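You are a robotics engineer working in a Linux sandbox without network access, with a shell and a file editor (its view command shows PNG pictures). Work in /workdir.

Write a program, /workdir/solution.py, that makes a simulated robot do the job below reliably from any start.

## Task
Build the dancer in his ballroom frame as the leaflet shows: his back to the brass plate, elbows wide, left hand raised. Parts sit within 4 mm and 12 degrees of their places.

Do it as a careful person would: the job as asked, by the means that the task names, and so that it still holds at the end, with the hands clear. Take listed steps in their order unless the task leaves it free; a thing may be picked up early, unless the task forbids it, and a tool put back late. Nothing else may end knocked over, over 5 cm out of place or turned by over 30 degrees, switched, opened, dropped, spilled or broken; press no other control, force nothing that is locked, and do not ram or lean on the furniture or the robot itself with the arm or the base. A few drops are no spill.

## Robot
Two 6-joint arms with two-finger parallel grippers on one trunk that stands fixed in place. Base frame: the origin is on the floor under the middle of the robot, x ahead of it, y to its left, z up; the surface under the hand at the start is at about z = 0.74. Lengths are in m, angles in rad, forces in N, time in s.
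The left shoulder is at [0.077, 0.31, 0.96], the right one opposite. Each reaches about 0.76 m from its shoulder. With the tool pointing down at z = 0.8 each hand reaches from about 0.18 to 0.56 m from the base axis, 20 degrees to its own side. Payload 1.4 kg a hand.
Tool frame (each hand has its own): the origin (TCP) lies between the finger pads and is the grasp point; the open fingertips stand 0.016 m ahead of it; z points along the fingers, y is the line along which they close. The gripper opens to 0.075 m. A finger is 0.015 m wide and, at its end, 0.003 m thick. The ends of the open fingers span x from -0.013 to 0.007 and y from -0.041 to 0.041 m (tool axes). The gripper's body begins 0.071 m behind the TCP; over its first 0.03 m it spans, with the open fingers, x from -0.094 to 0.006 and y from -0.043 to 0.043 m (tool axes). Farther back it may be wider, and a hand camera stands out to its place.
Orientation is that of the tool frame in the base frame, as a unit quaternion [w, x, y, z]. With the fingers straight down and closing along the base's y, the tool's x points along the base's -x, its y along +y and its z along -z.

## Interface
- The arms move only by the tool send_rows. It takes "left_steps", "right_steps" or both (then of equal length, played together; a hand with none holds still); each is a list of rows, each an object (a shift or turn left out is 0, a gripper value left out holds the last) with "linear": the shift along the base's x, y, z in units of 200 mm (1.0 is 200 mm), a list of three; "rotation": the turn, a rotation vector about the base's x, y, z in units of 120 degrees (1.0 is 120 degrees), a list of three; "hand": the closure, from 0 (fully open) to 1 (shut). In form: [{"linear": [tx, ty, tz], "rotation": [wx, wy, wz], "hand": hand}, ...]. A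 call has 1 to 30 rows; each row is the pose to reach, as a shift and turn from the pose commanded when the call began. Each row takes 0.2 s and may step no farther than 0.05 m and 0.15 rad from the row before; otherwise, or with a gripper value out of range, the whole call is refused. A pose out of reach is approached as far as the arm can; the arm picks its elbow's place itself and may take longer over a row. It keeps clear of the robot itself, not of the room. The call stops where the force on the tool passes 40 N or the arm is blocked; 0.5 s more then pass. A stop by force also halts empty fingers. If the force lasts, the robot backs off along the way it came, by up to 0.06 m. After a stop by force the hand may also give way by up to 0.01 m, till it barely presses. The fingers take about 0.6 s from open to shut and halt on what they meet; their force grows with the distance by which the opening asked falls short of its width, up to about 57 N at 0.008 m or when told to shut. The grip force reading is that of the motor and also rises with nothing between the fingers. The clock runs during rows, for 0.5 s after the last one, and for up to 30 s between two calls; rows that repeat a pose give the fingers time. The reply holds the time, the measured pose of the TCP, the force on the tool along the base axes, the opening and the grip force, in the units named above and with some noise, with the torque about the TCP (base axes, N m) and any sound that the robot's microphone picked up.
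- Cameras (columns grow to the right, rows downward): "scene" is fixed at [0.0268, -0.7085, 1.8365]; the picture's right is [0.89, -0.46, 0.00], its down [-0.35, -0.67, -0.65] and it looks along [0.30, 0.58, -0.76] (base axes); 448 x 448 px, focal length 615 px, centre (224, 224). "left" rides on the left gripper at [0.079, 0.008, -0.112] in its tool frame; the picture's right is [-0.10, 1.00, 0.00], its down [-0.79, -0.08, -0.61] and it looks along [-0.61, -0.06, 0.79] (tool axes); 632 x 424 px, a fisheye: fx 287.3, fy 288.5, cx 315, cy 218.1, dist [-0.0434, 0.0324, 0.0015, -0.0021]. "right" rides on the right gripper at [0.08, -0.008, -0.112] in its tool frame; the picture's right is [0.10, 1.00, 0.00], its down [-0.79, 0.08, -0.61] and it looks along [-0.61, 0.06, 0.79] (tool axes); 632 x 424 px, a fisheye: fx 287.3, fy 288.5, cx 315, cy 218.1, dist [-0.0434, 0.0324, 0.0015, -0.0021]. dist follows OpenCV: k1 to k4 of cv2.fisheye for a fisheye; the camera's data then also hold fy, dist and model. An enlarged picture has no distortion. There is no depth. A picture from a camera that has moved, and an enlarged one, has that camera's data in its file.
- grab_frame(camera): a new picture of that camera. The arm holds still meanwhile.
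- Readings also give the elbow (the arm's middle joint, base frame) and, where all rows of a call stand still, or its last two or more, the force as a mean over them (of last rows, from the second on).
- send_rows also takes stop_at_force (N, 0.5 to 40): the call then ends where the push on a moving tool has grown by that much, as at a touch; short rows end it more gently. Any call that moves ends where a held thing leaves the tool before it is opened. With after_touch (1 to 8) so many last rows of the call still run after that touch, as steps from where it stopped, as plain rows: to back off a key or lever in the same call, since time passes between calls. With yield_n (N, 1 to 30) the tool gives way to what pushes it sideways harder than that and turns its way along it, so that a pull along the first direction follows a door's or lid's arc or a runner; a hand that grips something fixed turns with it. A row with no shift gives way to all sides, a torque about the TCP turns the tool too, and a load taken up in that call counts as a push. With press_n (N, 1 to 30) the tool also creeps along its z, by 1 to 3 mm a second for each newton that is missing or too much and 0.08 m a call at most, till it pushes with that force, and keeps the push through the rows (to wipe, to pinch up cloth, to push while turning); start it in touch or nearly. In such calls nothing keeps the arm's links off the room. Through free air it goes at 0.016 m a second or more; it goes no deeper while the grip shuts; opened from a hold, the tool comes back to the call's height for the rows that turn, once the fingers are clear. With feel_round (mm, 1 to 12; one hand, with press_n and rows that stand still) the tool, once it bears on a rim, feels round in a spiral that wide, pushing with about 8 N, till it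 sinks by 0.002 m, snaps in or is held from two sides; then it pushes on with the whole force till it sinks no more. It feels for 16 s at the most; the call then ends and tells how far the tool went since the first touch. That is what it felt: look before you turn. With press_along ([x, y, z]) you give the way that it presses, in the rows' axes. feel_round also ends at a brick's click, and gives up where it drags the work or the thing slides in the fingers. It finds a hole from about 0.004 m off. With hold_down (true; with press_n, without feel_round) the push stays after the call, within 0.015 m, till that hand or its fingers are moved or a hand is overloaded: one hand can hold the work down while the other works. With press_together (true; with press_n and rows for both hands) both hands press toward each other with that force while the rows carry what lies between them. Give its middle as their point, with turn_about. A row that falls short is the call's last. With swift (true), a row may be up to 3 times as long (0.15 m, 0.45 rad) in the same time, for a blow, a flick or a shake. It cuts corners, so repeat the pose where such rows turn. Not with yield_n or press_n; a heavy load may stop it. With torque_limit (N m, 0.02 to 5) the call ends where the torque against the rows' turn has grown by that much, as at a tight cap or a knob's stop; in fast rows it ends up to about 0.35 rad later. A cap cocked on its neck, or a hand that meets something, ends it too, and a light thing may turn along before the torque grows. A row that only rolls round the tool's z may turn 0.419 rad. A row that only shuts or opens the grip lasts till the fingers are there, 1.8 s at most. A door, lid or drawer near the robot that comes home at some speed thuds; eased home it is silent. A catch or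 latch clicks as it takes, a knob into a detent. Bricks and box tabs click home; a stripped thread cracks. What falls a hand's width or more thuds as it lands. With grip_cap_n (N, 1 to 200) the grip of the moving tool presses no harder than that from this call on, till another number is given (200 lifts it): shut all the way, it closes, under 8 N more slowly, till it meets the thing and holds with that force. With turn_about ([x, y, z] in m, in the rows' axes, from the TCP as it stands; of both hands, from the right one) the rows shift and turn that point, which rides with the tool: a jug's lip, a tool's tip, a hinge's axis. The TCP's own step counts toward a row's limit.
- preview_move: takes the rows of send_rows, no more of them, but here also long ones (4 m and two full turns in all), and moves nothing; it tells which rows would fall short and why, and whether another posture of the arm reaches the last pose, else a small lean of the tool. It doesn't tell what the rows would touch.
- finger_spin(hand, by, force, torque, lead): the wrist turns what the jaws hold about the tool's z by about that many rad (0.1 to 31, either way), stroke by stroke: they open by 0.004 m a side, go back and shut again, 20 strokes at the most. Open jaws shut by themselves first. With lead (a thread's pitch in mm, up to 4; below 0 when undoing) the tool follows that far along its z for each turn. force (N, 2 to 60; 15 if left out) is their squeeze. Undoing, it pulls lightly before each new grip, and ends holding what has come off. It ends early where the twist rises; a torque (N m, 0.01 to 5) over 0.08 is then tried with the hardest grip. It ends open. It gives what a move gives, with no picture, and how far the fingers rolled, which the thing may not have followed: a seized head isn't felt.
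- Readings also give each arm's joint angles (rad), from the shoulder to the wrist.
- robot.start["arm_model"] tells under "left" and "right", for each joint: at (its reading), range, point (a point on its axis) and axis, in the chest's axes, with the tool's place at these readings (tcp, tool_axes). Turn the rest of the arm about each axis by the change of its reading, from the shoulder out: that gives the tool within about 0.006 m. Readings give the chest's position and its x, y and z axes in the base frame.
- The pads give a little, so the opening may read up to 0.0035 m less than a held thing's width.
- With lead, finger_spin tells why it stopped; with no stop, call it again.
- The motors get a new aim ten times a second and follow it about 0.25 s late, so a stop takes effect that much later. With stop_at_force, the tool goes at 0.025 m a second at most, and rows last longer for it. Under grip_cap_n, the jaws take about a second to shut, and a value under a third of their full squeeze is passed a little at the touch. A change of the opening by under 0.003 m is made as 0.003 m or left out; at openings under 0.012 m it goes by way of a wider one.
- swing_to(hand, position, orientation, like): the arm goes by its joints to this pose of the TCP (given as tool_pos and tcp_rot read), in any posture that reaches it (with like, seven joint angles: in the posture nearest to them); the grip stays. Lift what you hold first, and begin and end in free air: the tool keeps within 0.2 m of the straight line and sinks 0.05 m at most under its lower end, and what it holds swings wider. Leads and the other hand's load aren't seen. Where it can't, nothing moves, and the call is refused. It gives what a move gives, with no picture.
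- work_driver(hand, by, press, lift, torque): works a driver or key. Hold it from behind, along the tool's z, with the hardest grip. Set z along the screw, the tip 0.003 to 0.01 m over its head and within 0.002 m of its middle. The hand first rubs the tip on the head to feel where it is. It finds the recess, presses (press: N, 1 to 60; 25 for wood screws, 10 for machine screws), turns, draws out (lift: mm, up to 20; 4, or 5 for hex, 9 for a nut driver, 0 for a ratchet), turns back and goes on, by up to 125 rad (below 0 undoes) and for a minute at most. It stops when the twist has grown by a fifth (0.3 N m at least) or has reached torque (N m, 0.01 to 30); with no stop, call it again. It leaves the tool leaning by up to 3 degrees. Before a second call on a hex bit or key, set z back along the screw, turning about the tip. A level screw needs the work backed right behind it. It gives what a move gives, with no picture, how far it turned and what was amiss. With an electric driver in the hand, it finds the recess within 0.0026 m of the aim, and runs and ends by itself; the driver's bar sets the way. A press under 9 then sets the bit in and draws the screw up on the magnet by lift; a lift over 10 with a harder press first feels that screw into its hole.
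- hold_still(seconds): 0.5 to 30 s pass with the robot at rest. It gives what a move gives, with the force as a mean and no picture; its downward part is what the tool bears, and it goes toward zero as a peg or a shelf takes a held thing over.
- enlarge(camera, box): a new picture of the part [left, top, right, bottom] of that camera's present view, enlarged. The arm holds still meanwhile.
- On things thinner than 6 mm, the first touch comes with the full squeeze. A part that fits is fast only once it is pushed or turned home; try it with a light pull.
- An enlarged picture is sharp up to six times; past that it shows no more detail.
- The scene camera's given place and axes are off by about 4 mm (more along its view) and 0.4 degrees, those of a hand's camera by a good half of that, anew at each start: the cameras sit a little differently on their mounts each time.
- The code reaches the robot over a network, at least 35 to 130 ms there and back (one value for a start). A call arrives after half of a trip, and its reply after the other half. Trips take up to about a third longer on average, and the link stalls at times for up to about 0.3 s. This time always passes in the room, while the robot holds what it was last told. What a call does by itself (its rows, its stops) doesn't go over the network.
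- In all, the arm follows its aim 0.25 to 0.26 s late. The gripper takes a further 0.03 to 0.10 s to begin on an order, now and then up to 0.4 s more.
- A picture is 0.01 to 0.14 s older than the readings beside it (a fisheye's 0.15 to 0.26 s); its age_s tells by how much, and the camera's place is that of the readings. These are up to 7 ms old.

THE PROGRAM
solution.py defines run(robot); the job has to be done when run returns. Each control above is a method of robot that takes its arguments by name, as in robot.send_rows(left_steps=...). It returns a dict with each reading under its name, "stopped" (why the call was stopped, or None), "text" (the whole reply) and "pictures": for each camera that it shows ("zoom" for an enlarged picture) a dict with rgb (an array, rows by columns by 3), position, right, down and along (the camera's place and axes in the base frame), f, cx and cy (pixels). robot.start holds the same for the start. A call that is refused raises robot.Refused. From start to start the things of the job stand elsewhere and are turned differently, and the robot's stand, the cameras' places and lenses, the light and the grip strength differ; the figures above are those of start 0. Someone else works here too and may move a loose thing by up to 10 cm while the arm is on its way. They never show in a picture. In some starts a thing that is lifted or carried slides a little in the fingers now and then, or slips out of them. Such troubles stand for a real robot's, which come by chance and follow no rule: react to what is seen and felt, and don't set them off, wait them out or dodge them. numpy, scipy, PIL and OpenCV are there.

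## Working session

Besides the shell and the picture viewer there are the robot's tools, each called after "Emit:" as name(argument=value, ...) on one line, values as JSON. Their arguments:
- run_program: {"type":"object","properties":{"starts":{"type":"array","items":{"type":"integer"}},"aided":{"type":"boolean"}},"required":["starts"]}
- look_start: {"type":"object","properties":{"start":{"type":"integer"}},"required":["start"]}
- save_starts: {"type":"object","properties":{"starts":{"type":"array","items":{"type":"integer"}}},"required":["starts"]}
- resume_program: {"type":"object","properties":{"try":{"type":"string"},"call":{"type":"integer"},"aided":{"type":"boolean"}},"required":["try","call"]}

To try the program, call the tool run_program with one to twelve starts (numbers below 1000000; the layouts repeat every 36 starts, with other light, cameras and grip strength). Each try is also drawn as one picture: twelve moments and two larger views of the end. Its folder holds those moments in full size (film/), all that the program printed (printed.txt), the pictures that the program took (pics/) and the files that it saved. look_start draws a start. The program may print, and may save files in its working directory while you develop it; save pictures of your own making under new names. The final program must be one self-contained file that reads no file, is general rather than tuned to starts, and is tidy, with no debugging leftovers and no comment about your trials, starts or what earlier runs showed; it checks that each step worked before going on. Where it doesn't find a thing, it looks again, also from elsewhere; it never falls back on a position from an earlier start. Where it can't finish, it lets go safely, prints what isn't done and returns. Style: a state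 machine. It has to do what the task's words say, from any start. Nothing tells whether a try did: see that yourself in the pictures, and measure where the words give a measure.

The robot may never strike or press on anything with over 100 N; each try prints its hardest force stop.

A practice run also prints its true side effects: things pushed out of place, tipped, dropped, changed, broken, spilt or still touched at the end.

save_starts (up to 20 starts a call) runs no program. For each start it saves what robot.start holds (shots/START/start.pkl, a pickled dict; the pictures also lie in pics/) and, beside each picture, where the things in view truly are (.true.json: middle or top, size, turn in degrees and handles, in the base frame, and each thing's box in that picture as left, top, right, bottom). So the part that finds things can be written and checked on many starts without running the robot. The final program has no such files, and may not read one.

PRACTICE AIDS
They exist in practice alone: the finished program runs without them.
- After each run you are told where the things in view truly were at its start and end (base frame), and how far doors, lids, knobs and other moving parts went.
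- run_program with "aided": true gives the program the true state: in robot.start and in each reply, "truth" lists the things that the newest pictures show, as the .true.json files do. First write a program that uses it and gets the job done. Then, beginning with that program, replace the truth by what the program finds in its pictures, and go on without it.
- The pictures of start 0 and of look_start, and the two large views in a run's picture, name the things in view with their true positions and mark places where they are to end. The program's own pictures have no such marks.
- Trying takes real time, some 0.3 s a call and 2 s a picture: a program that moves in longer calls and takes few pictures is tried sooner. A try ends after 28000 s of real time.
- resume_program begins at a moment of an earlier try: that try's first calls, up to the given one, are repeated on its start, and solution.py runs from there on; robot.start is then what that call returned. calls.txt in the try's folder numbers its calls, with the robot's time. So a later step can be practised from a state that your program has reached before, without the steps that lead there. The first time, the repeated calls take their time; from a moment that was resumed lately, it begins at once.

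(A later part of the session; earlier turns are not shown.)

```bash
cd /workdir/dev; cat g_arm.py; cat drive.py
```

```text
from f_space import *


# ---------------------------------------------------------------- one arm

class Setback(Exception):
    """A step didn't work. The job then looks again and plans anew."""


def tool_reading(reply, side):
    w, x, y, z = reply[side + '_tcp_rot']
    return pose(Rotation.from_quat([x, y, z, w]).as_matrix(), reply[side + '_tool_pos'])


class Arm:
    """Moves one arm, and keeps its readings, its camera and what it holds."""
    ROCKING, FADE = np.array([6, 16, -14.5, 10, -8.5, 7]) * 1e-3, [1, 1, 0.95, 0.85, 0.7, 0.5, 0]

    def __init__(self, robot, side, belief):
        self.robot, self.side, self.belief = robot, side, belief
        self.hand, self.mount = Hand(side), Estimate(np.eye(4))
        belief.restart(self.hand, np.diag(Hand.SPREAD ** 2))
        belief.restart(self.mount, np.diag(np.repeat([2 * MM, 0.004], 3) ** 2))
        self.fingers = [Thing('finger', FINGERS[s], np.eye(4), self.hand) for s in (1, -1)]
        self.held, self.other, self.shaken, self.sag = None, None, False, np.zeros(6)
        self.note(robot.start)
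        self.aim = self.read
        self.grey = np.array([4.8, 0.04, -0.04], np.float32)    # the table's colour in this camera
        self.lens = Picture(robot.start['pictures'][side])
        self.camera = inverse(self.read) @ self.lens.read

    @property
    def tool(self):
        return self.hand.T

    def outline(self, tool):
        """The shapes, with their poses, that cover the arm and its hand in a tool pose."""
        centres = ball_centres(self.side, solve_joints(self.side, tool))
        return hand_outline(tool, self.opening) + [(RAILS, tool)] + list(zip(BALL_SHAPES, pose(position=centres)))

    def note(self, reply):
        self.opening = reply[self.side + '_opening']
        for s, finger in zip((1, -1), self.fingers):
            finger.T = jaw(s, self.opening)
        self.read = tool_reading(reply, self.side)
        self.belief.moved(self.hand, solve_joints(self.side, self.read))

    def send(self, aims, opening=None, **options):
        """Plays commanded poses, one a row."""
        for part in np.split(aims, range(30, len(aims), 30)):
            turns = turn_vector(part[:, :3, :3] @ self.aim[:3, :3].T) / (120 * DEG)
            shifts = (part[:, :3, 3] - self.aim[:3, 3]) / 0.2
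            grip = {} if opening is None else {'hand': float(np.clip(1 - opening / WIDEST, 0, 1))}
            rows = [dict(linear=shift.tolist(), rotation=rotation.tolist(), **grip) for shift, rotation in zip(shifts, turns)]
            try:
                reply = self.robot.send_rows(**{self.side + '_steps': rows}, **options)
            except self.robot.Refused as refusal:
                raise Setback(f'the {self.side} arm refused a move: {refusal}')
            self.note(reply)
            self.other.note(reply)
            self.aim, self.shaken = part[-1], True
            if reply['stopped'] or gap(self.aim, self.read)[0] > 0.03:
                self.aim = self.read
                raise Setback(f'the {self.side} arm stopped short: {reply["stopped"]}')

    def rows_to(self, start, end, pace):
        """Poses along a straight line of the joints, which begins and ends gently."""
        fine = forward(self.side, np.linspace(start, end, 30))
        shifts, turns = gap(fine[1:], fine[:-1])
        rows = np.append(0, np.cumsum(np.maximum(shifts / 0.045, turns / 0.14) / pace + 1e-9))
        count = int(rows[-1]) + (3 if rows[-1] > 0.8 else 1)
        k = np.arange(count) + 0.5
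        steps = np.minimum(np.minimum(k, count - k) / 2, 1)
        share = np.interp(np.cumsum(steps) / steps.sum() * rows[-1], rows, np.linspace(0, 1, 30))
        return forward(self.side, start + share[:, None] * (end - start))

    def follow(self, route, pace=1.0, opening=None):
        """Goes through joint readings."""
        route = [solve_joints(self.side, self.aim)] + list(route)
        self.send(np.concatenate([self.rows_to(a, b, pace) for a, b in zip(route, route[1:])]), opening)

    def glide(self, goal, pace=6 * MM, free=True):
        """Goes straight to a true pose, at a pace per row. The joints are rocked meanwhile by about what their friction
        takes, so that they follow closely and give way softly. In free air, what is left of the way tells their sag."""
        shift, angle = gap(self.tool, goal)
        count = int(max(shift, 0.12 * angle) / pace) + 1
        rows = np.arange(count + len(self.FADE))
        path = self.hand.joints(between(self.tool, goal, np.minimum((rows + 1) / count, 1)))
        rocking = np.append(np.ones(count), self.FADE) * (-1) ** rows[::-1] * (rows % 30 < 29)
        self.send(forward(self.side, path + self.sag + rocking[:, None] * self.ROCKING))
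        open('glides.txt','a').write(repr((self.side,free,count,*[np.round(v,4).tolist() for v in (path[0],path[-1],self.hand.q,self.sag)]))+'\n') #DBG
        if free:
            miss = (path[-1] - self.hand.q).clip(-0.012, 0.012)
            self.sag = np.clip(self.sag + 0.7 * miss - 0.35 * miss.clip(-0.003, 0.003), -0.012, 0.012)

    def home_in(self, goal, tolerance, pace=6 * MM):
        """Glides through free air till the tool is that near to a pose."""
        for _ in range(4):
            shift, angle = gap(self.tool, goal)
            if max(shift, 0.08 * angle) < tolerance:
                break
            self.glide(goal, pace)

    def grip(self, opening, **options):
        self.send(self.aim[None], opening, **options)

    def picture(self, data):
        picture = Picture(data)
        picture.chain = [self.hand, Node(self.camera), self.mount, Node(np.eye(4), [0.4 * MM, 0.002])]
        picture.blockers = [(finger.shape, finger.chain) for finger in self.fingers] + [(RAILS, [self.hand])]
        picture.grey = self.grey
        return picture

    def faces(self, point):
        seen = apply(inverse(self.tool @ self.camera), point)
        return bool(seen[2] > 0.6 * np.linalg.norm(seen) and self.lens.contains(self.lens.pixels(seen), 25))

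    def settle(self):
        """Waits till the camera, whose pictures come late, has been at rest."""
        if self.shaken or self.other.shaken:
            reply = self.robot.hold_still(seconds=0.5)
            for arm in (self, self.other):
                arm.note(reply)
                arm.shaken = False

    def frame(self):
        self.settle()
        return self.picture(self.robot.grab_frame(camera=self.side)['pictures'][self.side])

    def zoom(self, point, width):
        """An enlarged picture that spans the width around a point of the room."""
        seen = apply(inverse(self.tool @ self.camera @ self.mount.T), point)
        rim = seen + ring(oval(width / 2, width / 2), 0) @ frame(seen, EX).T
        wanted = rim[:, :2] / rim[:, 2:].clip(0.2 * np.linalg.norm(seen))
        middle = self.lens.pixels(np.append((wanted.min(0) + wanted.max(0)) / 2, 1))
        for half in range(30, 200, 2):
            corners = np.clip(middle + square(half), 0, self.lens.size).astype(int)
            rays = self.lens.rays(corners)
            if np.ptp(rays[:, :2] / rays[:, 2:], axis=0).max() > np.ptp(wanted, axis=0).max() and np.ptp(corners, axis=0).min() > 30:
                break
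        self.settle()
        reply = self.robot.enlarge(camera=self.side, box=corners[2].tolist() + corners[0].tolist())
        return self.picture(reply['pictures']['zoom'])
"""dev driver: logs states, checkpoints each step, draws fits"""
import os,sys,glob,json,traceback,time
from l_job import *
import dbg,viz
np.set_printoptions(precision=1,suppress=True,linewidth=200)
def mend(J):
    r=J.room;r.arms[0].other,r.arms[1].other=r.arms[::-1]
    for o,k,v in [(r,'lost',[]),(J.finder,'plinth_lost',False),(J,'at_peg',False),(J,'reviewed',False),(J,'reviews',0),(J,'searches',0),(J,'looks',0)]+[(a,'sag',np.zeros(6)) for a in r.arms]:
        if not hasattr(o,k): setattr(o,k,v)
    if J.step: J.step=next(s for s in STEPS if s.name==J.step.name)
def number(): return int(os.getcwd().split('start')[-1])
def drive(robot,stop=None,resume=None,patch=None,cap=1e9,skip=()):
    sys.stdout=open('log.txt','w',1);os.makedirs('ck',exist_ok=True);os.makedirs('v',exist_ok=True)
    robot=dbg.Spy(robot)
    STEPS[:]=[s for s in STEPS if not any(k in s.name for k in skip)]
    if resume:
        path,n=resume;J,name=dbg.load(path,robot);robot.n=n;mend(J)
    else: J=Job(robot);name='survey'
    if patch: patch(J)
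    obs=Room.observe
    def observe(room,pictures,things,*a,**k):
        v=obs(room,pictures,things,*a,**k)
        if any(p.fisheye is None for p in pictures) and any(t.kind not in('finger',) for t in things):
            ims=[viz.draw(p,th,bl,count=150) for p,th,bl in room.views(pictures,things)]
            h=max(i.shape[0] for i in ims);im=np.hstack([np.pad(i,((0,h-i.shape[0]),(0,0),(0,0))) for i in ims])
            cv2.imwrite(f'v/{robot.n:04d}.jpg',im[...,::-1],[1,85])
        return v
    Room.observe=observe
    state=getattr(J,name)
    while state:
        name=state.__name__
        p=J.plan
        print(robot.stamp(),name.upper(),J.step.name if J.step else '',f'{p.arm.side} {p.way} c{p.cost:.1f} w{p.width*1000:.0f} rel{p.release*1000:.0f}' if p and name in('approach','carry','put_down','offer') else '')
        if name in('choose','decide','carry','recover','align','approach','verify','seek','review'): 
            dbg.dump((J,name),f'ck/{robot.n:04d}_{name}.pkl')
        if stop and stop(J,name): break
        if time.time()-robot.t0>cap and name in('choose','decide','recover','seek'): break
        try: state=J.advance(state)
        except Exception: traceback.print_exc(file=sys.stdout);break
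    print(robot.stamp(),'END')
```

```bash
cd /workdir/dev; cat l_job.py
```

```text
from k_plan import *


# ---------------------------------------------------------------- the job

MOST_SETBACKS, MOST_GRIPS, MOST_SEARCHES, MOST_REVIEWS = 12, 12, 3, 4    # for one step; the reviews for the whole job
TAPS = ring(oval(2, 2, count=6), 0)[[0, 3, 1, 4, 2, 5]] * MM
YAWS = np.array([0] + [sign * k for k in range(1, 9) for sign in (1, -1)]) * 1.5 * DEG
TILTS = np.array([(0, 0, 0), (1, 0, 0), (-1, 0, 0), (0, 1, 0), (0, -1, 0), (0, 0, 0)]) * 1.5 * DEG


class Job:
    """A state machine. Each state does one thing, checks it, and gives the next state."""

    def __init__(self, robot):
        self.room = Room(robot)
        self.finder, self.planner = Finder(self.room), Planner(self.room)
        self.built, self.part, self.plan = {}, None, None
        self.at_peg, self.reviewed, self.reviews = False, False, 0
        self.take_up(STEPS[0])

    def run(self):
        state = self.survey
        while state:
            state = self.advance(state)

    def advance(self, state):
        try:
            return state()
        except Setback as setback:
            print(f'{self.step.name}: {setback}')
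            self.setbacks += 1
            return self.recover if self.setbacks <= MOST_SETBACKS else self.finish

    # ------------------------------------------------------------ helpers

    @property
    def arm(self):
        return self.plan.arm

    @property
    def bearer(self):
        return self.built.get(self.step.bearer, self.room.plinth)

    @property
    def seat(self):
        return self.bearer.pose @ self.plan.goal

    def take_up(self, step):
        self.step, self.avoid = step, []
        self.setbacks = self.grips = self.searches = self.looks = 0

    def tool_at(self, height, aside=0, turned=(0, 0, 0)):
        """The tool's pose in which the held part is that high above its seat."""
        return self.seat @ pose(turn(turned), height * EZ + aside) @ inverse(self.part.T)

    def off_seat(self):
        """How the part is shifted and turned from its seat."""
        return twist(inverse(self.seat) @ self.part.pose)

    def has_slid(self):
        shift, angle = gap(inverse(self.part.T), self.plan.hold)
        return shift > 3.5 * MM or angle > 7 * DEG

    def take_stock(self, arm):
        before = self.room.plinth.pose
        self.finder.take_stock(arm, [])
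        shift, angle = gap(before, self.room.plinth.pose)
        if shift > 10 * MM or angle > 6 * DEG:
            raise Setback('the plinth has moved')

    def go(self, tool):
        """Takes the working hand to a pose; it looks around before it leaves the open."""
        arm = self.arm
        if not arm.other.held and gap(arm.tool, tool)[0] > 0.1 and gap(arm.other.tool, tool)[0] < 0.22:
            self.room.dismiss(arm.other)
        self.room.travel(arm, tool)
        self.take_stock(arm)
        arm.home_in(tool, 2.5 * MM)

    def watch(self, points, work, dislike=None):
        """Sets the other arm's camera to see the points, best from across the working arm's view."""
        room, watcher = self.room, self.arm.other
        own = unit((work[0] @ self.arm.camera)[:3, 3] - points.mean(0))
        dislike = dislike or (lambda ways: 4 * (ways @ own) ** 2 + 2 * np.abs(ways[:, 2] - 0.4))
        if room.visit(watcher, points, 0.26, dislike, work, self.part):
            self.take_stock(watcher)
        else:
            room.park(watcher)

    def watch_part(self, work, dislike=None):
        self.watch(apply(self.part.pose, self.part.shape.skin(self.part.shape.radius / 2)[0]), work, dislike)

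    def look(self, point, width):
        """Enlarged pictures of a place from each hand that faces it."""
        return [self.room.snap(arm, point, width) for arm in self.room.arms if arm.faces(point)]

    def look_at_part(self):
        return self.look(self.part.middle, 2.2 * self.part.shape.radius + 30 * MM)

    def look_at_peg(self, reach):
        """Learns how the held part stands to the figure."""
        room, part = self.room, self.part
        tip = apply(self.seat, self.step.length * EZ)
        points = np.concatenate([apply(part.pose, part.shape.hull), [tip - 0.03 * EZ]])
        middle = (points.min(0) + points.max(0)) / 2
        pictures = self.look(middle, 2 * np.linalg.norm(points - middle, axis=1).max() + 25 * MM)
        near = [thing for thing in self.built.values() if thing is self.bearer or np.linalg.norm(thing.middle - tip) < 0.08]
        room.belief.loosen(part, part.scatter(0.2 * reach, 0.05 * reach, 2 * reach, 6 * reach, self.arm.tool[:3, 1]))
        verdict = room.observe(pictures, [part, room.plinth] + near + self.arm.fingers, reach)
        print('   peg',len(pictures),' '.join(f'{t.kind[:6]}:{v:.2f}' for t,v in verdict.items() if v is not None),'off',self.off_seat()*1000,'hold',twist(inverse(self.plan.hold)@inverse(part.T))*1000) #DBG
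        if min(verdict[part] or 0, verdict[self.bearer] or 0) < 0.35:
            raise Setback('the part or its peg is not where it should be')

    def look_from_both_sides(self, points, distance):
        """Sets both cameras to see the points, from other sides than the present ones."""
        room, middle = self.room, points.mean(0)
        earlier = [unit((arm.tool @ arm.camera)[:3, 3] - middle) for arm in room.arms]
        for arm in room.arms:
            if room.visit(arm, points, distance, lambda ways: 2 * np.abs(ways[:, 2] - 0.35) + crowding(ways, earlier, 0.9), subject=self.part):
                earlier.append(unit((arm.tool @ arm.camera)[:3, 3] - middle))
                self.finder.take_stock(arm, [])

    def tap(self, aside, yaw):
        """Presses the part gently on the peg's tip; gives how deep it got."""
        for push in (6.5 * MM, 10 * MM):
            self.arm.glide(self.tool_at(self.step.length - push, aside, yaw * EZ), 1.3 * MM, free=False)
            depth = self.step.length - self.off_seat()[2]
            print('   tap',aside[:2]*1000,'%.1f'%(yaw/DEG),(self.off_seat()-np.r_[0,0,self.step.length,0,0,0])*1000) #DBG
            if not 2.8 * MM < depth < ON_PEG:
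                break
        return depth

    def close_on(self, arm, part, hold):
        """Shuts the fingers; tells whether they met the part."""
        arm.grip(0)
        print('   width %.1f %.1f'%(self.plan.width*1000,arm.opening*1000),'miss',twist(inverse(part.pose@hold)@arm.tool)*1000) #DBG
        if not max(self.plan.width - 6 * MM, EMPTY) < arm.opening < self.plan.width + 3 * MM:
            return False
        miss = apply(inverse(arm.tool), (part.pose @ hold)[:3, 3]) * [1, 0, 1]
        arm.held = part
        self.room.assume(part, arm.tool @ pose(position=miss) @ inverse(hold), arm.hand)
        return True

    def let_go(self, arm, wider):
        arm.held = None
        arm.grip(arm.opening + 1.5 * MM + wider)
        arm.glide(backed(arm.tool, BACK_OFF), 8 * MM)

    # ------------------------------------------------------------ states

    def survey(self):
        self.finder.survey()
        return self.seek if self.finder.missing else self.choose

    def choose(self):
        """Takes up the leaflet's next step, with the part that is easiest to bring."""
        step = next((step for step in STEPS if step.name not in self.built), None)
        self.part = self.plan = None
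        if step is None:
            return self.finish if self.reviewed or self.reviews >= MOST_REVIEWS else self.review
        if step is not self.step:
            self.take_up(step)
        loose = [part for part in self.room.loose if part.kind == step.kind]
        if not loose or self.room.lost or self.finder.plinth_lost:
            return self.seek
        plans = list(filter(None, [self.planner.plan(part, step, self.bearer, self.avoid) for part in loose]))
        if not plans:
            raise Setback('no hand can take the part')
        self.plan = min(plans, key=lambda plan: plan.cost)
        self.part = self.plan.part
        return self.approach

    def decide(self):
        """Plans the part's next move from where it is now."""
        plan = self.planner.plan(self.part, self.step, self.bearer, self.avoid)
        if plan is None:
            raise Setback('no way is known to bring the part to its peg')
        self.plan = plan
        if self.arm.held is not self.part:
            return self.approach if self.grips < MOST_GRIPS else self.finish
        return {'seat': self.carry, 'table': self.put_down, 'air': self.offer}[plan.way]

    def approach(self):
        """Brings the open hand before the part, and looks at it closely."""
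        room, arm, part = self.room, self.arm, self.part
        tool = part.pose @ self.plan.hold
        room.withdraw(arm)
        arm.grip(self.plan.opening)
        self.go(backed(tool, BACK_OFF))
        if not room.holder(part):
            self.watch_part([tool, backed(tool, BACK_OFF), shifted(tool, LIFT * EZ)])
        if not self.finder.examine(part, self.look_at_part(), variants(part.kind)):
            self.part = part if room.holder(part) else room.remove(part)
            raise Setback('the part is not where it was')
        shift, angle = gap(tool, part.pose @ self.plan.hold)
        if shift < 6 * MM and angle < 10 * DEG:
            return self.take
        self.grips += 0.5
        return self.decide

    def take(self):
        """Closes the fingers on the part, and frees it from the table or from the other hand."""
        room, arm, part, plan = self.room, self.arm, self.part, self.plan
        giver = room.holder(part)
        self.grips += 1
        arm.home_in(backed(part.pose @ plan.hold, 16 * MM), 2 * MM)
        room.observe(self.look_at_part(), [part] + arm.fingers, 3 * MM)
        arm.home_in(backed(part.pose @ plan.hold, 16 * MM), 2 * MM)
        arm.glide(part.pose @ plan.hold, 4 * MM, free=False)
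        if not self.close_on(arm, part, plan.hold):
            self.avoid.append((arm, plan.hold))
            self.let_go(arm, max(plan.opening - arm.opening, 6 * MM))
            raise Setback('the fingers missed the part')
        if giver:
            self.let_go(giver, 8 * MM)
        else:
            arm.glide(shifted(arm.tool, LIFT * EZ), 5 * MM)
        return self.gauge

    def gauge(self):
        """Measures how the part sits in the fingers."""
        part = self.part
        if not self.arm.other.faces(part.middle):
            self.watch_part([self.arm.tool])
        pictures = self.look_at_part()
        seen = self.finder.examine(part, pictures, variants(part.kind))
        if seen and part.kind in ROUND and hole_turn(part.shape, part.pose, pictures) is None:
            self.watch_part([self.arm.tool], lambda ways: 6 * (0.8 - np.abs(ways @ part.pose[:3, 2])).clip(0))
            seen = self.finder.examine(part, self.look_at_part(), variants(part.kind))
        if not seen:
            raise Setback('the part is not to be seen in the fingers')
        return self.decide

    def put_down(self):
        """Sets the part on a free place of the table."""
        room, arm, part = self.room, self.arm, self.part
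        self.go(shifted(self.plan.goal, LIFT * EZ) @ inverse(part.T))
        room.belief.loosen(part, part.scatter(*GRIP_PLAY, arm.tool[:3, 1]))
        room.observe(self.look_at_part(), [part] + arm.fingers, 4 * MM)
        arm.glide(shifted(self.plan.goal, 4 * MM * EZ) @ inverse(part.T))
        arm.glide(shifted(self.plan.goal, -2 * MM * EZ) @ inverse(part.T), 2 * MM, free=False)
        print('   down',twist(inverse(self.plan.goal)@part.pose)*1000) #DBG
        room.assume(part, self.plan.goal, room.mat_near(part.middle))
        self.let_go(arm, 11 * MM)
        return self.decide if part.kind == self.step.kind and self.step.name not in self.built else self.choose

    def offer(self):
        """Holds the part out for the other hand."""
        self.room.dismiss(self.arm.other)
        self.go(self.plan.goal @ inverse(self.part.T))
        return self.decide

    def carry(self):
        """Brings the part above its peg."""
        step, plan = self.step, self.plan
        if plan.goal[2, 2] < 0:
            plan.goal, plan.hold = plan.goal @ RING_FLIP, RING_FLIP @ plan.hold
            self.room.assume(self.part, self.part.pose @ RING_FLIP, self.arm.hand)
        self.go(self.tool_at(step.length + STAND_OFF))
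        work = [self.tool_at(step.length + h) for h in (3 * MM, STAND_OFF)] + [backed(self.tool_at(plan.release), d) for d in (0, BACK_OFF)]
        self.watch(apply(self.seat, np.concatenate([ring(square(0.006), step.length + h) for h in (-0.006, 0.002, 0.008)])), work)
        self.look_at_peg(6 * MM)
        return self.gauge if self.has_slid() else self.align

    def align(self):
        """Brings the hole just above the peg's tip, till a look no longer tells anything new."""
        self.at_peg = True
        for height in (9 * MM, 3.5 * MM, 3.5 * MM, 3.5 * MM):
            self.arm.glide(self.tool_at(self.step.length + height), 5 * MM)
            before = self.off_seat()
            print('   glided',before*1000) #DBG
            self.look_at_peg(3 * MM)
            news = self.off_seat() - before
            if height < 5 * MM and np.linalg.norm(news[:3]) < 0.7 * MM and np.linalg.norm(news[3:]) < 2 * DEG:
                break
        return self.thread

    def thread(self):
        """Lowers the hole over the peg's tip. Where the part lands on the tip, it tries a little to each side;
        where the tip enters but the square doesn't, it turns the part a little each way."""
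        depths, centre = [], np.zeros(3)
        for aside, yaws in [(centre, YAWS[:7])] + [(aside, YAWS[:1]) for aside in TAPS] + [(None, YAWS)]:
            aside = max(depths, key=lambda item: item[0])[1] if aside is None else aside
            self.arm.home_in(self.tool_at(self.step.length + 3.5 * MM, aside), 1.2 * MM, 3 * MM)
            for yaw in yaws:
                depths.append((self.tap(aside, yaw), aside))
                if depths[-1][0] >= ON_PEG:
                    return self.lower
        self.avoid.append((self.arm, self.plan.hold))
        raise Setback('the hole does not find the peg')

    def lower(self):
        """Guides the part down its peg, and lets go. Near the seat it rocks a part that sticks."""
        room, arm, part, plan = self.room, self.arm, self.part, self.plan
        self.look_at_peg(4 * MM)
        off = self.off_seat()
        if np.linalg.norm(off[:2]) > 3.5 * MM:
            raise Setback('the part went beside its peg')
        part.put(self.seat @ untwist(off * [0, 0, 1, 1, 1, 0]), arm.hand)
        for k, tilt in enumerate(TILTS):
            while (height := self.off_seat()[2]) > plan.release + 0.7 * MM:
                aim = max(height - 15 * MM, plan.release - (7 if k else 4) * MM)
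                arm.glide(self.tool_at(aim, turned=tilt), 4 * MM, free=False)
                print('   lowered',k,self.off_seat()*1000) #DBG
                if self.off_seat()[2] > (height + aim) / 2:
                    break
            if not plan.release + 1.5 * MM < self.off_seat()[2] < 25 * MM:
                break
        if self.off_seat()[2] > plan.release + 4 * MM:
            arm.glide(self.tool_at(self.off_seat()[2] - 2 * MM), 4 * MM, free=False)
        plan.hold = inverse(part.T)
        room.assume(part, self.seat, room.plinth)
        self.let_go(arm, 6 * MM)
        return self.verify

    def verify(self):
        """Checks that the part sits on its seat; if in doubt, it looks again from elsewhere."""
        room, part = self.room, self.part
        room.belief.loosen(room.plinth, room.plinth.scatter(1.5 * MM, 0, 0, 0.02))
        figure, reach = [room.plinth] + list(self.built.values()), self.step.length * bool(self.looks)
        room.assume(part, self.seat, room.plinth)
        pictures = self.look(part.middle + reach / 2 * EZ, 2.2 * part.shape.radius + reach + 45 * MM)
        room.observe(pictures, figure, 5 * MM)
        seen = self.finder.examine(part, pictures, [pose(position=height * EZ) for height in np.arange(0, max(reach, 9 * MM), 4 * MM)])
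        off = self.off_seat()
        on_peg = seen and np.linalg.norm(off[:2]) < 3 * MM and np.linalg.norm(off[3:]) < 10 * DEG
        print('   verify',seen,off*1000) #DBG
        if on_peg and abs(off[2]) < 3 * MM:
            part.put(shifted(self.seat, off[2] * EZ), room.plinth)
            room.belief.restart(part, part.scatter(*SEAT_PLAY))
            room.observe(pictures, figure + [part], 2 * MM)
            print('   seated',self.off_seat()*1000,'on plinth',twist(part.T)*1000) #DBG
            self.built[self.step.name], self.at_peg, self.reviewed = part, False, False
            return self.choose
        self.looks += 1
        if on_peg and off[2] > 0 and self.looks > 1:
            return self.press if self.grips < MOST_GRIPS else self.finish
        if self.looks % 3:
            self.look_from_both_sides(apply(self.seat, part.shape.skin(part.shape.radius / 2)[0]), 0.22)
            return self.verify
        self.part, self.at_peg = room.remove(part), False
        raise Setback('the part does not sit on its seat')

    def press(self):
        """Takes hold again of a part that has stuck on its peg."""
        arm, part, plan = self.arm, self.part, self.plan
        self.grips += 3
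        self.room.withdraw(arm)
        arm.grip(plan.width + 8 * MM)
        tool = part.pose @ plan.hold
        self.go(backed(tool, BACK_OFF))
        self.watch_part([tool, backed(tool, BACK_OFF)])
        for distance in (16 * MM, 0):
            self.room.observe(self.look_at_part(), [part, self.bearer] + arm.fingers, 4 * MM)
            arm.home_in(backed(part.pose @ plan.hold, distance), 1.5 * MM, 4 * MM)
        if not self.close_on(arm, part, plan.hold):
            self.let_go(arm, max(plan.width + 6 * MM - arm.opening, 0))
            raise Setback('the fingers missed the part')
        return self.lower

    def review(self):
        """Looks the figure over, and takes up again the steps whose parts have come off."""
        room = self.room
        self.reviews += 1
        figure = [room.plinth] + list(self.built.values())
        points = np.concatenate([apply(thing.pose, thing.shape.hull[::6]) for thing in figure[-10:]])
        self.look_from_both_sides(points, 0.3)
        middle = (points.min(0) + points.max(0)) / 2
        verdict = room.observe(self.look(middle, 2 * np.linalg.norm(points - middle, axis=1).max() + 0.04), figure, 5 * MM, 100)
        print('   review',' '.join(f'{t.kind[:12]}:{v:.2f}' for t,v in verdict.items() if v is not None)) #DBG
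        self.reviewed = True
        for step in reversed(STEPS):
            part = self.built.get(step.name)
            if part and (verdict[part] or 1) < 0.25 and not any(later.name in self.built and later.locks(step) for later in STEPS):
                print(f'the {step.name} has come off')
                room.remove(self.built.pop(step.name))
        return self.choose

    def recover(self):
        """Frees the hands after a setback, and finds out what they still hold."""
        room = self.room
        if room.plinth is None:
            return self.survey if self.finder.missing == KIT else self.choose
        for arm in room.arms:
            if arm.held and arm.opening < EMPTY:
                part, arm.held = arm.held, None
                if self.at_peg:
                    room.assume(part, self.seat, room.plinth)
                else:
                    self.part = room.remove(part)
            elif arm.held and self.at_peg:
                arm.glide(shifted(arm.tool, (self.step.length + STAND_OFF / 2 - self.off_seat()[2]).clip(0) * EZ), 3 * MM, free=False)
                self.at_peg = False
        holder = self.part and room.holder(self.part)
        for arm in room.arms:
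            room.withdraw(arm)
            if arm is not holder and not self.at_peg:
                room.dismiss(arm)
        if self.at_peg:
            return self.verify
        if holder:
            self.plan.arm = holder
            return self.gauge if self.setbacks % 3 and not self.finder.plinth_lost else self.set_aside
        return self.review if self.built and self.setbacks % 4 == 0 else self.choose

    def set_aside(self):
        """Puts the part down, to begin its step afresh."""
        self.plan = self.planner.leave(self.part) or self.plan
        return self.put_down if self.plan.way == 'table' else self.gauge

    def seek(self):
        """Looks for what has gone astray: first around where it was last, then all over the table."""
        room, finder = self.room, self.finder
        places = [apply(inverse(room.table.T), place)[:2] for place in room.lost] + [np.zeros(2)] * finder.plinth_lost
        for place in places:
            if finder.missing or finder.plinth_lost:
                finder.comb(place - 0.14, place + 0.14)
        if finder.missing or finder.plinth_lost:
            self.searches += 1
            finder.comb(*WHOLE_AREA)
        room.lost = []
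        return self.choose if self.searches < MOST_SEARCHES or not (finder.missing or finder.plinth_lost) else self.finish

    def finish(self):
        """Leaves the hands empty and clear, and tells what isn't done."""
        room = self.room
        for arm in room.arms * 2:
            try:
                if arm.held and arm.opening > EMPTY and (plan := self.planner.leave(arm.held)):
                    self.part, self.plan = arm.held, plan
                    self.put_down()
                room.dismiss(arm)
            except Setback as setback:
                print(f'while clearing the hands: {setback}')
        undone = [step.name for step in STEPS if step.name not in self.built]
        print('Not done: ' + ', '.join(undone) if undone else 'The dancer is built.')
```

```bash
cd /workdir/dev; cat k_plan.py
```

```text
from j_find import *


# ---------------------------------------------------------------- the leaflet's steps

RING_FLIP = pose(about(0, np.pi), 11 * MM * EZ)    # a waist ring is the same either way up


class Step:
    """One part goes down on a peg. Its seat (mm, degrees) is given in the axes of the thing that bears the peg."""

    def __init__(self, name, kind, bearer, seat, yaw, peg_length, turns=1):
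        self.name, self.kind, self.bearer, self.length = name, kind, bearer, peg_length * MM
        self.seat = pose(about(2, yaw * DEG), np.multiply(seat, MM))
        self.seats = self.seat @ pose(about(2, np.arange(turns) * 2 * np.pi / turns))
        if kind == 'waist ring':
            self.seats = np.concatenate([self.seats, self.seats @ RING_FLIP])

    def locks(self, step):
        """Whether this step's part keeps that of another step from coming off."""
        apart = self.seat[:3, 3] - step.seat[:3, 3]
        return self.bearer == step.name or (self.bearer == step.bearer and apart[2] > 0 and abs(apart[0]) < 20 * MM)


STEPS = [
    *[Step(f'{side} {kind}', kind, 'plinth', (x, -7.5, z), 0, 164 - z, turns)
      for kind, z, turns in (('shoe', 16, 1), ('shin', 30, 4), ('thigh', 88, 4)) for side, x in (('left', -16.65), ('right', 16.65))],
    Step('pelvis', 'pelvis', 'plinth', (0, -7.5, 147), 0, 17, 2),
    Step('lower waist ring', 'waist ring', 'pelvis', (0, 0, 30), 0, 44, 2),
    Step('upper waist ring', 'waist ring', 'pelvis', (0, 0, 41), 0, 33, 2),
    Step('chest', 'chest', 'pelvis', (0, 0, 52), 0, 22),
    Step('left scapula', 'left scapula', 'chest', (-30.7, 0, 42), 0, 23.9),
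    Step('right scapula', 'right scapula', 'chest', (30.7, 0, 42), 0, 23.9),
    Step('left upper arm', 'upper arm', 'chest', (-30.7, 0, 49.8), 165, 16.1),
    Step('right upper arm', 'upper arm', 'chest', (30.7, 0, 49.8), 15, 16.1),
    Step('raised forearm', 'raised forearm', 'left upper arm', (55.5, 0, 8.9), 0, 8.4),
    Step('level forearm', 'level forearm', 'right upper arm', (55.5, 0, 8.9), 90, 8.4),
    Step('raised hand', 'raised hand', 'raised forearm', (11.4, 0, 50), 0, 8.9),
    Step('level hand', 'level hand', 'level forearm', (47.45, 0, 0), 0, 8.4),
    Step('neck ring', 'neck ring', 'chest', (0, 0, 67.8), 0, 26, 4),
    Step('head', 'head', 'chest', (0, 0, 78.9), 0, 14.9),
]


# ---------------------------------------------------------------- grips

def around(axis=EZ, start=EX, angles=range(0, 180, 15)):
    """Lines across an axis, at these angles (degrees) from a start."""
    axes = frame(axis, start)
    return [np.cos(angle * DEG) * axes[:, 0] + np.sin(angle * DEG) * axes[:, 1] for angle in angles]


ROLLED, SWUNG = around(EX, EY, (0, 15, 30, 45, 68, 90, 112, 135, 150, 165)), around(EZ, EY, range(-45, 46, 15))
# Where each part may be pinched: a point (mm), the lines along which the fingers close, and a cost.
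PINCHES = {
    'shoe': [((0, 3, 6.5), [EX], 0), ((0, 14, 6), [EX], 0.1), ((0, 12.85, 5), [EY], 1.5), ((0, 8, 7), [EZ], 1)],
    'shin': [((0, 0, 33), around(), 0.1), ((0, 0, 44), around(), 0)],
    'thigh': [((0, 0, 34), around(), 0.2), ((0, 0, 46), around(), 0)],
    'pelvis': [((0, 0, 15), [EY], 0), ((0, 0, 13), [EX], 0.8), ((0, 0, 48), [EX, EY], 0.2), ((0, 0, 62), [EX, EY], 0.4)],
    'waist ring': [((0, 0, 5.5), [EY], 0), ((0, 0, 5.5), [EX], 0.5), ((14, 0, 5.5), [EZ], 0.5), ((-14, 0, 5.5), [EZ], 0.5)],
    'chest': [((0, 0, 29), [EY], 0), ((0, 0, 50), [EY], 0.5), ((0, 0, 80), [EX, EY], 0.3), ((0, 0, 86), [EX, EY], 0.4),
              ((0, 0, 11), [EX], 2), *[((x * 30.7, 0, 59), around(angles=(15 * x, 90 + 15 * x)), 1.5) for x in (-1, 1)],
              *[((x, y, 21), [EZ], 1.5) for x in (-22, 22) for y in (-8, 8)]],
    'upper arm': [((0, 0, 9), SWUNG, 0.4), ((19, 0, 9), ROLLED, 0)],
    'raised forearm': [((1.5, 0, 12), around(), 0.3), ((4.2, 0, 24), around((1, 0, 4)), 0), ((7.5, 0, 37), around((1, 0, 3.5)), 0.3)],
    'level forearm': [((0, 0, 4.5), SWUNG, 0.4), ((22, 0, 0), ROLLED, 0)],
    'raised hand': [((0, 0, 7), around(angles=range(-30, 31, 15)), 0.1), ((0, 0, 20), [EX], 0.3), ((0, 0, 27), [EY], 0.6)],
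    'level hand': [((0, 0, 5), SWUNG, 0.3), ((20, 0, 1.6), [EY], 0), ((26, 0, 3), [EY], 0.3), ((32, 0, 1.6), [EZ], 1.2), ((0, 0, 4.5), [EZ], 0.5)],
    'neck ring': [((0, 0, 5.5), around(), 0), ((0, 0, 7.5), around(), 0.3), ((0, 0, 5.5), [EZ], 1)],
    'head': [((0, -0.6, 26), around(), 0)],
}
for _side, _kind in ((-1, 'left scapula'), (1, 'right scapula')):
    PINCHES[_kind] = [((0, -14, 3.9), [EX], 0), ((0, -2, 3.9), [EX], 0), ((0, -8, 3.9), [EY], 0.1), ((0, -12, 3.9), [EZ], 0.5),
                      ((-15 * _side, -24.4, -14), [EY], 0.8), ((-17 * _side, -24.4, 1), [EY], 0.8)]
# Where on the pads (tool axes, mm) the pinched point may lie, and a cost.
PADS = [((0, 0, 3), 0), ((0, 0, 8), 0.15), ((0, 0, 11.5), 0.5), ((3.5, 0, 11), 0.7), ((-3.5, 0, 11), 0.7)]


def backed(tools, distance):
    return shifted(tools, -distance * tools[..., :3, 2])


class Grips:
    """Ways to hold a part: the tool's poses in the part's axes, with the widths between the pads, and costs."""

    def __init__(self, poses, widths, costs):
        self.poses, self.widths, self.costs = poses, widths, costs
        self.openings = np.minimum(widths + 13 * MM, WIDEST)

    def plus(self, hold, width):
        return Grips(np.concatenate([self.poses, hold[None]]), np.append(self.widths, width), np.append(self.costs, 0))


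def pinch(shape, centre, line, pads):
    """The tool's poses, widths and costs for one pinch. Slanted faces cost more."""
    points, normals, _ = shape.skin(1.2 * MM)
    along = (points - centre) @ line
    near = np.linalg.norm(points - centre - along[:, None] * line, axis=1) < 3 * MM
    near &= np.abs(along) < (36 * MM if np.abs(along[near]).min() > 4.5 * MM else 5 * MM)
    ends = along[near].min(), along[near].max()
    slant = max(np.arccos(min(abs(unit(normals[near & (np.abs(along - end) < 2 * MM)].sum(0)) @ line), 1)) for end in ends)
    points = points[(along > ends[0] - 3 * MM) & (along < ends[1] + 3 * MM)]
    across = frame(line, EZ if abs(line[2]) < 0.9 else EX)[:, [1, 2, 0]] @ about(1, np.arange(24) * 15 * DEG)
    rotations = np.concatenate([across, across @ about(2, np.pi)])
    for pad, cost in pads:
        for T in pose(rotations, centre - rotations @ pad * MM):
            x, y, z = apply(inverse(T), points).T / MM
            y = y[(np.abs(x) < 6.4) & (np.abs(z - 3) < 10.4)] * MM
            yield shifted(T, T[:3, 1] * (y.min() + y.max()) / 2), np.ptp(y), cost + min(slant / (20 * DEG), 1.2) ** 2


@functools.cache
def grips(kind):
    shape = SHAPES[kind]
    found = [(T, width, cost + more) for centre, lines, cost in PINCHES[kind] for line in lines
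             for T, width, more in pinch(shape, np.multiply(centre, MM), line, PADS[:3] if len(lines) > 7 else PADS)]
    poses, widths, costs = map(np.array, zip(*found))
    alone = Space([(shape, np.eye(4))])
    clear = np.min([alone.hand_clear(backed(poses, d), widths + 5 * MM, 3 * MM) for d in (0, 0.01, 0.02)], 0)
    keep = (clear > 0.5 * MM) & (widths < WIDEST - 5 * MM)
    return Grips(poses[keep], widths[keep], costs[keep])


def resting(kind, up):
    """The rotations in which a part may be put down, to be taken anew; among them the one nearest to its present up."""
    limb = [EZ, -EZ, EY, -EY]
    ups = {'left scapula': [-EZ, (0.7, 0, 0.7), (0, -0.7, 0.7), EY], 'right scapula': [-EZ, (-0.7, 0, 0.7), (0, -0.7, 0.7), EY],
           'level hand': [(0.25, 0, 1), EY, -EY], 'raised hand': [EZ, EX, -EX], 'chest': [EZ, EY, -EY], 'upper arm': limb,
           'level forearm': limb, 'waist ring': [EZ, -EZ], 'neck ring': [EZ, -EZ], 'shoe': [EZ, EX, -EX]}.get(kind, [EZ])
    steady = rests(SHAPES[kind])
    return np.swapaxes(frame(steady[np.unique((np.array(ups + [up]) @ steady.T).argmax(1))], [0.8, 0.5, 0.33]), 1, 2)


# ---------------------------------------------------------------- planning how a part gets to its seat

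STAND_OFF, BACK_OFF, LIFT = 30 * MM, 40 * MM, 25 * MM
ON_PEG, THREADED = 5 * MM, 9 * MM    # depths from which a hole has surely found its peg, and from which the fingers may let go
REGRIP_COST, DETOUR_COST = 4.0, 14.0    # of one more grip, and of a way on that isn't known yet


def penalty(margin, least, enough):
    """A cost that rises as a margin shrinks, and is endless below the least."""
    return np.where(margin > least, 2 * ((enough - margin) / (enough - least)).clip(0) ** 2, np.inf)


def varied(poses, costs, count):
    """The numbers of cheap poses that differ from each other."""
    costs, chosen = costs.copy(), []
    while len(chosen) < count and np.isfinite(costs.min()):
        chosen.append(costs.argmin())
        shift, angle = gap(poses, poses[chosen[-1]])
        costs += (1 - shift / 0.015 - angle / 0.7).clip(0) * 2
        costs[chosen[-1]] = np.inf
    return chosen


class Plan:
    """The next move of a part: which arm holds it how, and where it goes.
    way 'seat': the goal is a seat in the bearer's axes, and the fingers let go at the release height above it.
    way 'table' or 'air': the goal is a pose in the room, in which the part is taken anew."""

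    def __init__(self, cost, part, arm, table, grip, way, goal, release=0.0):
        self.cost, self.part, self.arm, self.way, self.goal, self.release = cost, part, arm, way, goal, release
        self.hold, self.width, self.opening = table.poses[grip], table.widths[grip], table.openings[grip]


class Planner:
    """Finds grips with which a part can be taken and set on its peg, if need be by way of the table or of the other hand."""

    def __init__(self, room):
        self.room = room

    def reach(self, arm, tools):
        """The cost of tool poses for the joints."""
        return penalty(slack(arm.hand.joints(tools, rough=True)), 0.05, 0.25)

    def at_rest(self, arm, space, tools, openings, costs):
        """The costs of taking or leaving a part with these tool poses."""
        ways = [tools, backed(tools, BACK_OFF / 2), backed(tools, BACK_OFF), shifted(tools, LIFT * EZ)]
        costs = costs + np.max([self.reach(arm, way) for way in ways], 0)
        clear = np.full(len(tools), FAR)
        for way in ways[:4 if space.balls is None else 3]:
            k = np.flatnonzero(np.isfinite(costs) & (clear > 1 * MM))
            if len(k):
                clear[k] = np.min([clear[k], space.hand_clear(way[k], openings[k], 8 * MM), space.arm_clear(arm.side, way[k])], 0)
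        return costs + penalty(clear, 1.5 * MM, 7 * MM)

    def at_seat(self, arm, space, step, seat, table, costs):
        """The costs of setting a part on its peg with each grip, and how high above its seat each would let go."""
        def tools_at(height, k):
            return shifted(seat, height * EZ) @ table.poses[k]

        alive, best, release = np.flatnonzero(np.isfinite(costs)), np.full(len(costs), np.inf), np.zeros(len(costs))
        clear, strain = np.full(len(costs), 8 * MM), np.zeros(len(costs))
        least = max(step.length - THREADED, 1.5 * MM)
        for height in [step.length + STAND_OFF, step.length + 8 * MM, step.length, *np.linspace(least, 1.5 * MM, int(least / 0.012) + 2)]:
            strain[alive] = np.maximum(strain[alive], self.reach(arm, tools_at(height, alive)))
            alive = alive[np.isfinite(strain[alive]) & (clear[alive] > 1 * MM)]
            if not len(alive):
                break
            tools, widths = tools_at(height, alive), table.widths[alive]
            clear[alive] = np.min([clear[alive], space.hand_clear(tools, widths, 8 * MM), space.arm_clear(arm.side, tools)], 0)
            if height <= least:
                free = np.min([clear[alive]] + [space.hand_clear(backed(tools, d), widths + 7 * MM, 8 * MM)
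                                                for d in (0, 0.012, 0.025, BACK_OFF)], 0)
                cost = penalty(free, 1 * MM, 6 * MM) + np.maximum(strain[alive], self.reach(arm, backed(tools, BACK_OFF))) \
                    + height / 0.025 + (height / 0.04) ** 2
                better = cost < best[alive]
                best[alive[better]], release[alive[better]] = cost[better], height
        return costs + best, release

    def taking(self, arm, part, table):
        """The cost for an arm to come to hold the part with each grip."""
        room, holder = self.room, self.room.holder(part)
        if arm is holder:
            return np.append(np.full(len(table.poses) - 1, np.inf), 0)
        leaving = [item for d in (0, BACK_OFF / 2) for item in hand_outline(backed(holder.tool, d), holder.opening + 8 * MM)] if holder else []
        space = room.space(arm if holder else None, without=[part], extra=leaving)
        return self.at_rest(arm, space, part.pose @ table.poses, table.openings, table.costs + 2 * bool(holder))

    def plan(self, part, step, bearer, avoid=()):
        """The cheapest plan for a part, or None. avoid: arms and grips that didn't work."""
        room, table, holder = self.room, grips(part.kind), self.room.holder(part)
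        space = room.space(without=[part])
        if holder:
            table = table.plus(inverse(part.T), holder.opening + 1 * MM)
        taking = np.array([self.taking(arm, part, table) for arm in room.arms])
        if not np.isfinite(taking.min()):
            return None
        dislike = np.zeros_like(taking)
        for arm, hold in avoid:
            shift, angle = gap(table.poses, hold)
            dislike[room.arms.index(arm)] += 2 * ((shift < 12 * MM) & (angle < 25 * DEG))

        def seating(wanted):
            found = np.array([[self.at_seat(arm, space, step, bearer.pose @ seat, table, costs) for seat in step.seats]
                              for arm, costs in zip(room.arms, np.where(wanted, dislike, np.inf))])
            return found[:, :, 0].min(1), found[:, :, 0].argmin(1), found[:, :, 1]

        direct, which, release = seating(taking < taking.min() + REGRIP_COST)
        side, grip = np.unravel_index((taking + direct).argmin(), direct.shape)
        plans = [Plan(taking[side, grip] + direct[side, grip], part, room.arms[side], table, grip, 'seat',
                      step.seats[which[side, grip]], release[side, which[side, grip], grip])]
        if plans[0].cost > taking.min() + REGRIP_COST + 1:
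            onward = np.minimum(seating(True)[0], DETOUR_COST) + dislike + table.costs + REGRIP_COST
            plans += self.by_air(part, space, table, taking + dislike, onward) + self.by_table(part, space, table, taking + dislike, onward)
        best = min(plans, key=lambda plan: plan.cost)
        return best if np.isfinite(best.cost) else None

    def leave(self, part):
        """A plan to put a held part down anywhere, or None."""
        holder = self.room.holder(part)
        table = grips(part.kind).plus(inverse(part.T), holder.opening + 1 * MM)
        taking = np.full((2, len(table.poses)), np.inf)
        taking[self.room.arms.index(holder), -1] = 0
        return next(iter(self.by_table(part, self.room.space(without=[part]), table, taking, np.zeros_like(taking))), None)

    def by_air(self, part, space, table, taking, onward):
        """Plans in which the other hand takes the part over."""
        pairs = []
        for side in (0, 1):
            lasts = np.array(varied(table.poses, onward[1 - side], 120))
            for first in varied(table.poses, taking[side], 10):
                giver = Space([item for d, more in ((0, 0), (0, 8 * MM), (BACK_OFF / 2, 8 * MM))
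                               for item in hand_outline(backed(table.poses[first], d), table.widths[first] + more)])
                clear = np.min([giver.hand_clear(backed(table.poses[lasts], d), table.openings[lasts], 9 * MM) for d in (0, 0.02)], 0)
                costs = taking[side, first] + onward[1 - side, lasts] + penalty(clear, 3 * MM, 8 * MM)
                pairs += [(costs[k], side, first, lasts[k]) for k in np.argsort(costs)[:3] if np.isfinite(costs[k])]
        for cost, side, first, last in sorted(pairs)[:12]:
            meeting = self.meeting(self.room.arms[side], space, table.poses[[first, last]], table.openings[last])
            if meeting is not None:
                return [Plan(cost, part, self.room.arms[side], table, first, 'air', meeting)]
        return []

    def meeting(self, giver, space, holds, opening):
        """A pose for a part in which two hands can hold it at once, or None."""
        room, count = self.room, 20000
        arms = giver, giver.other
        places = pose(Rotation.random(count, room.random).as_matrix(), room.random.uniform((0.26, -0.2, 0.84), (0.45, 0.25, 1.12), (count, 3)))
        costs = 4 * places[:, 2, 3] + sum(self.reach(arm, backed(places @ hold, d)) for arm, hold in zip(arms, holds) for d in (0, BACK_OFF))
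        for k in np.argsort(costs)[:min(150, np.isfinite(costs).sum())]:
            tools = places[k] @ holds
            ways = [np.stack([tool, backed(tool, BACK_OFF)]) for tool in tools]
            if all(min(space.hand_clear(way, opening).min(), space.arm_clear(arm.side, way, ball_centres(other.side, other.hand.joints(tool))).min())
                   > 18 * MM for arm, other, way, tool in zip(arms, arms[::-1], ways, tools[::-1])):
                return places[k]
        return None

    def places(self, part, space):
        """Poses in which a part might be put down on free places of the table."""
        room, shape = self.room, part.shape
        spots = flat_poses(room.table.T, np.arange(-0.12, 0.25, 0.015), np.arange(-0.45, 0.46, 0.015))[:, :3, 3]
        spots[:, 2] = space.ground(spots)
        points = space.bundles.reshape(-1, 3)
        points = points[(points[:, 2] > TABLE_HEIGHT + MAT_HEIGHT + 0.5 * MM) & (points[:, 2] < 1.1)]
        low = points[:, 2] < TABLE_HEIGHT + 0.05
        free = np.min([cKDTree(points[low, :2]).query(spots[:, :2])[0], cKDTree(points[~low, :2]).query(spots[:, :2])[0] - 0.035,
                       np.abs(space.off_mats(spots)) + 0.012], 0) - shape.radius
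        chosen = []
        for want in ((0.3, 0.02), (0.4, 0.0), (0.33, -0.14), (0.4, 0.2), (0.38, 0.36), (0.3, 0.3)):
            merit = np.minimum(free, 0.05) - 0.25 * np.linalg.norm(spots[:, :2] - want, axis=1)
            merit[free < 0.015] = -np.inf
            if np.isfinite(merit.max()):
                chosen.append(merit.argmax())
                free[np.linalg.norm(spots - spots[chosen[-1]], axis=1) < 0.03] = 0
        rotations = (about(2, np.arange(12) * 30 * DEG) @ resting(part.kind, part.pose[2, :3])[:, None]).reshape(-1, 3, 3)
        offsets = -rotations @ shape.middle
        offsets[:, 2] = -(rotations[:, 2] @ shape.hull.T).min(1)
        return pose(rotations, spots[chosen][:, None] + offsets).reshape(-1, 4, 4)

    def by_table(self, part, space, table, taking, onward):
        """Plans in which the part is put down first. The costs of a place are guessed low, and checked once it looks best."""
        arms, places, checked = self.room.arms, self.places(part, space), set()
        costs = np.full((2, len(places), len(table.poses)), np.inf, np.float32)
        useful = np.flatnonzero((taking.min(0) < taking.min() + 6) | (onward.min(0) < onward.min() + 6))
        for p, place in enumerate(places):
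            k = useful[table.poses[useful, :3, 2] @ place[2, :3] < -0.3]
            k = k[apply(place @ table.poses[k], PALM.hull)[..., 2].min(1) > space.ground(place[:3, 3]) + 5 * MM]
            for side, arm in enumerate(arms):
                costs[side, p, k] = self.reach(arm, place @ table.poses[k])
        for _ in range(80 if len(places) else 0):
            total = taking[:, None] + costs + (costs + onward[:, None]).min((0, 2))[:, None]
            side, p, grip = np.unravel_index(total.argmin(), total.shape)
            if not np.isfinite(total.min()):
                break
            if p in checked:
                return [Plan(total.min(), part, arms[side], table, grip, 'table', places[p])]
            checked.add(p)
            for side, arm in enumerate(arms):
                costs[side, p] = self.at_rest(arm, space, places[p] @ table.poses, table.openings, np.where(np.isfinite(costs[side, p]), 0, np.inf))
        return []
```

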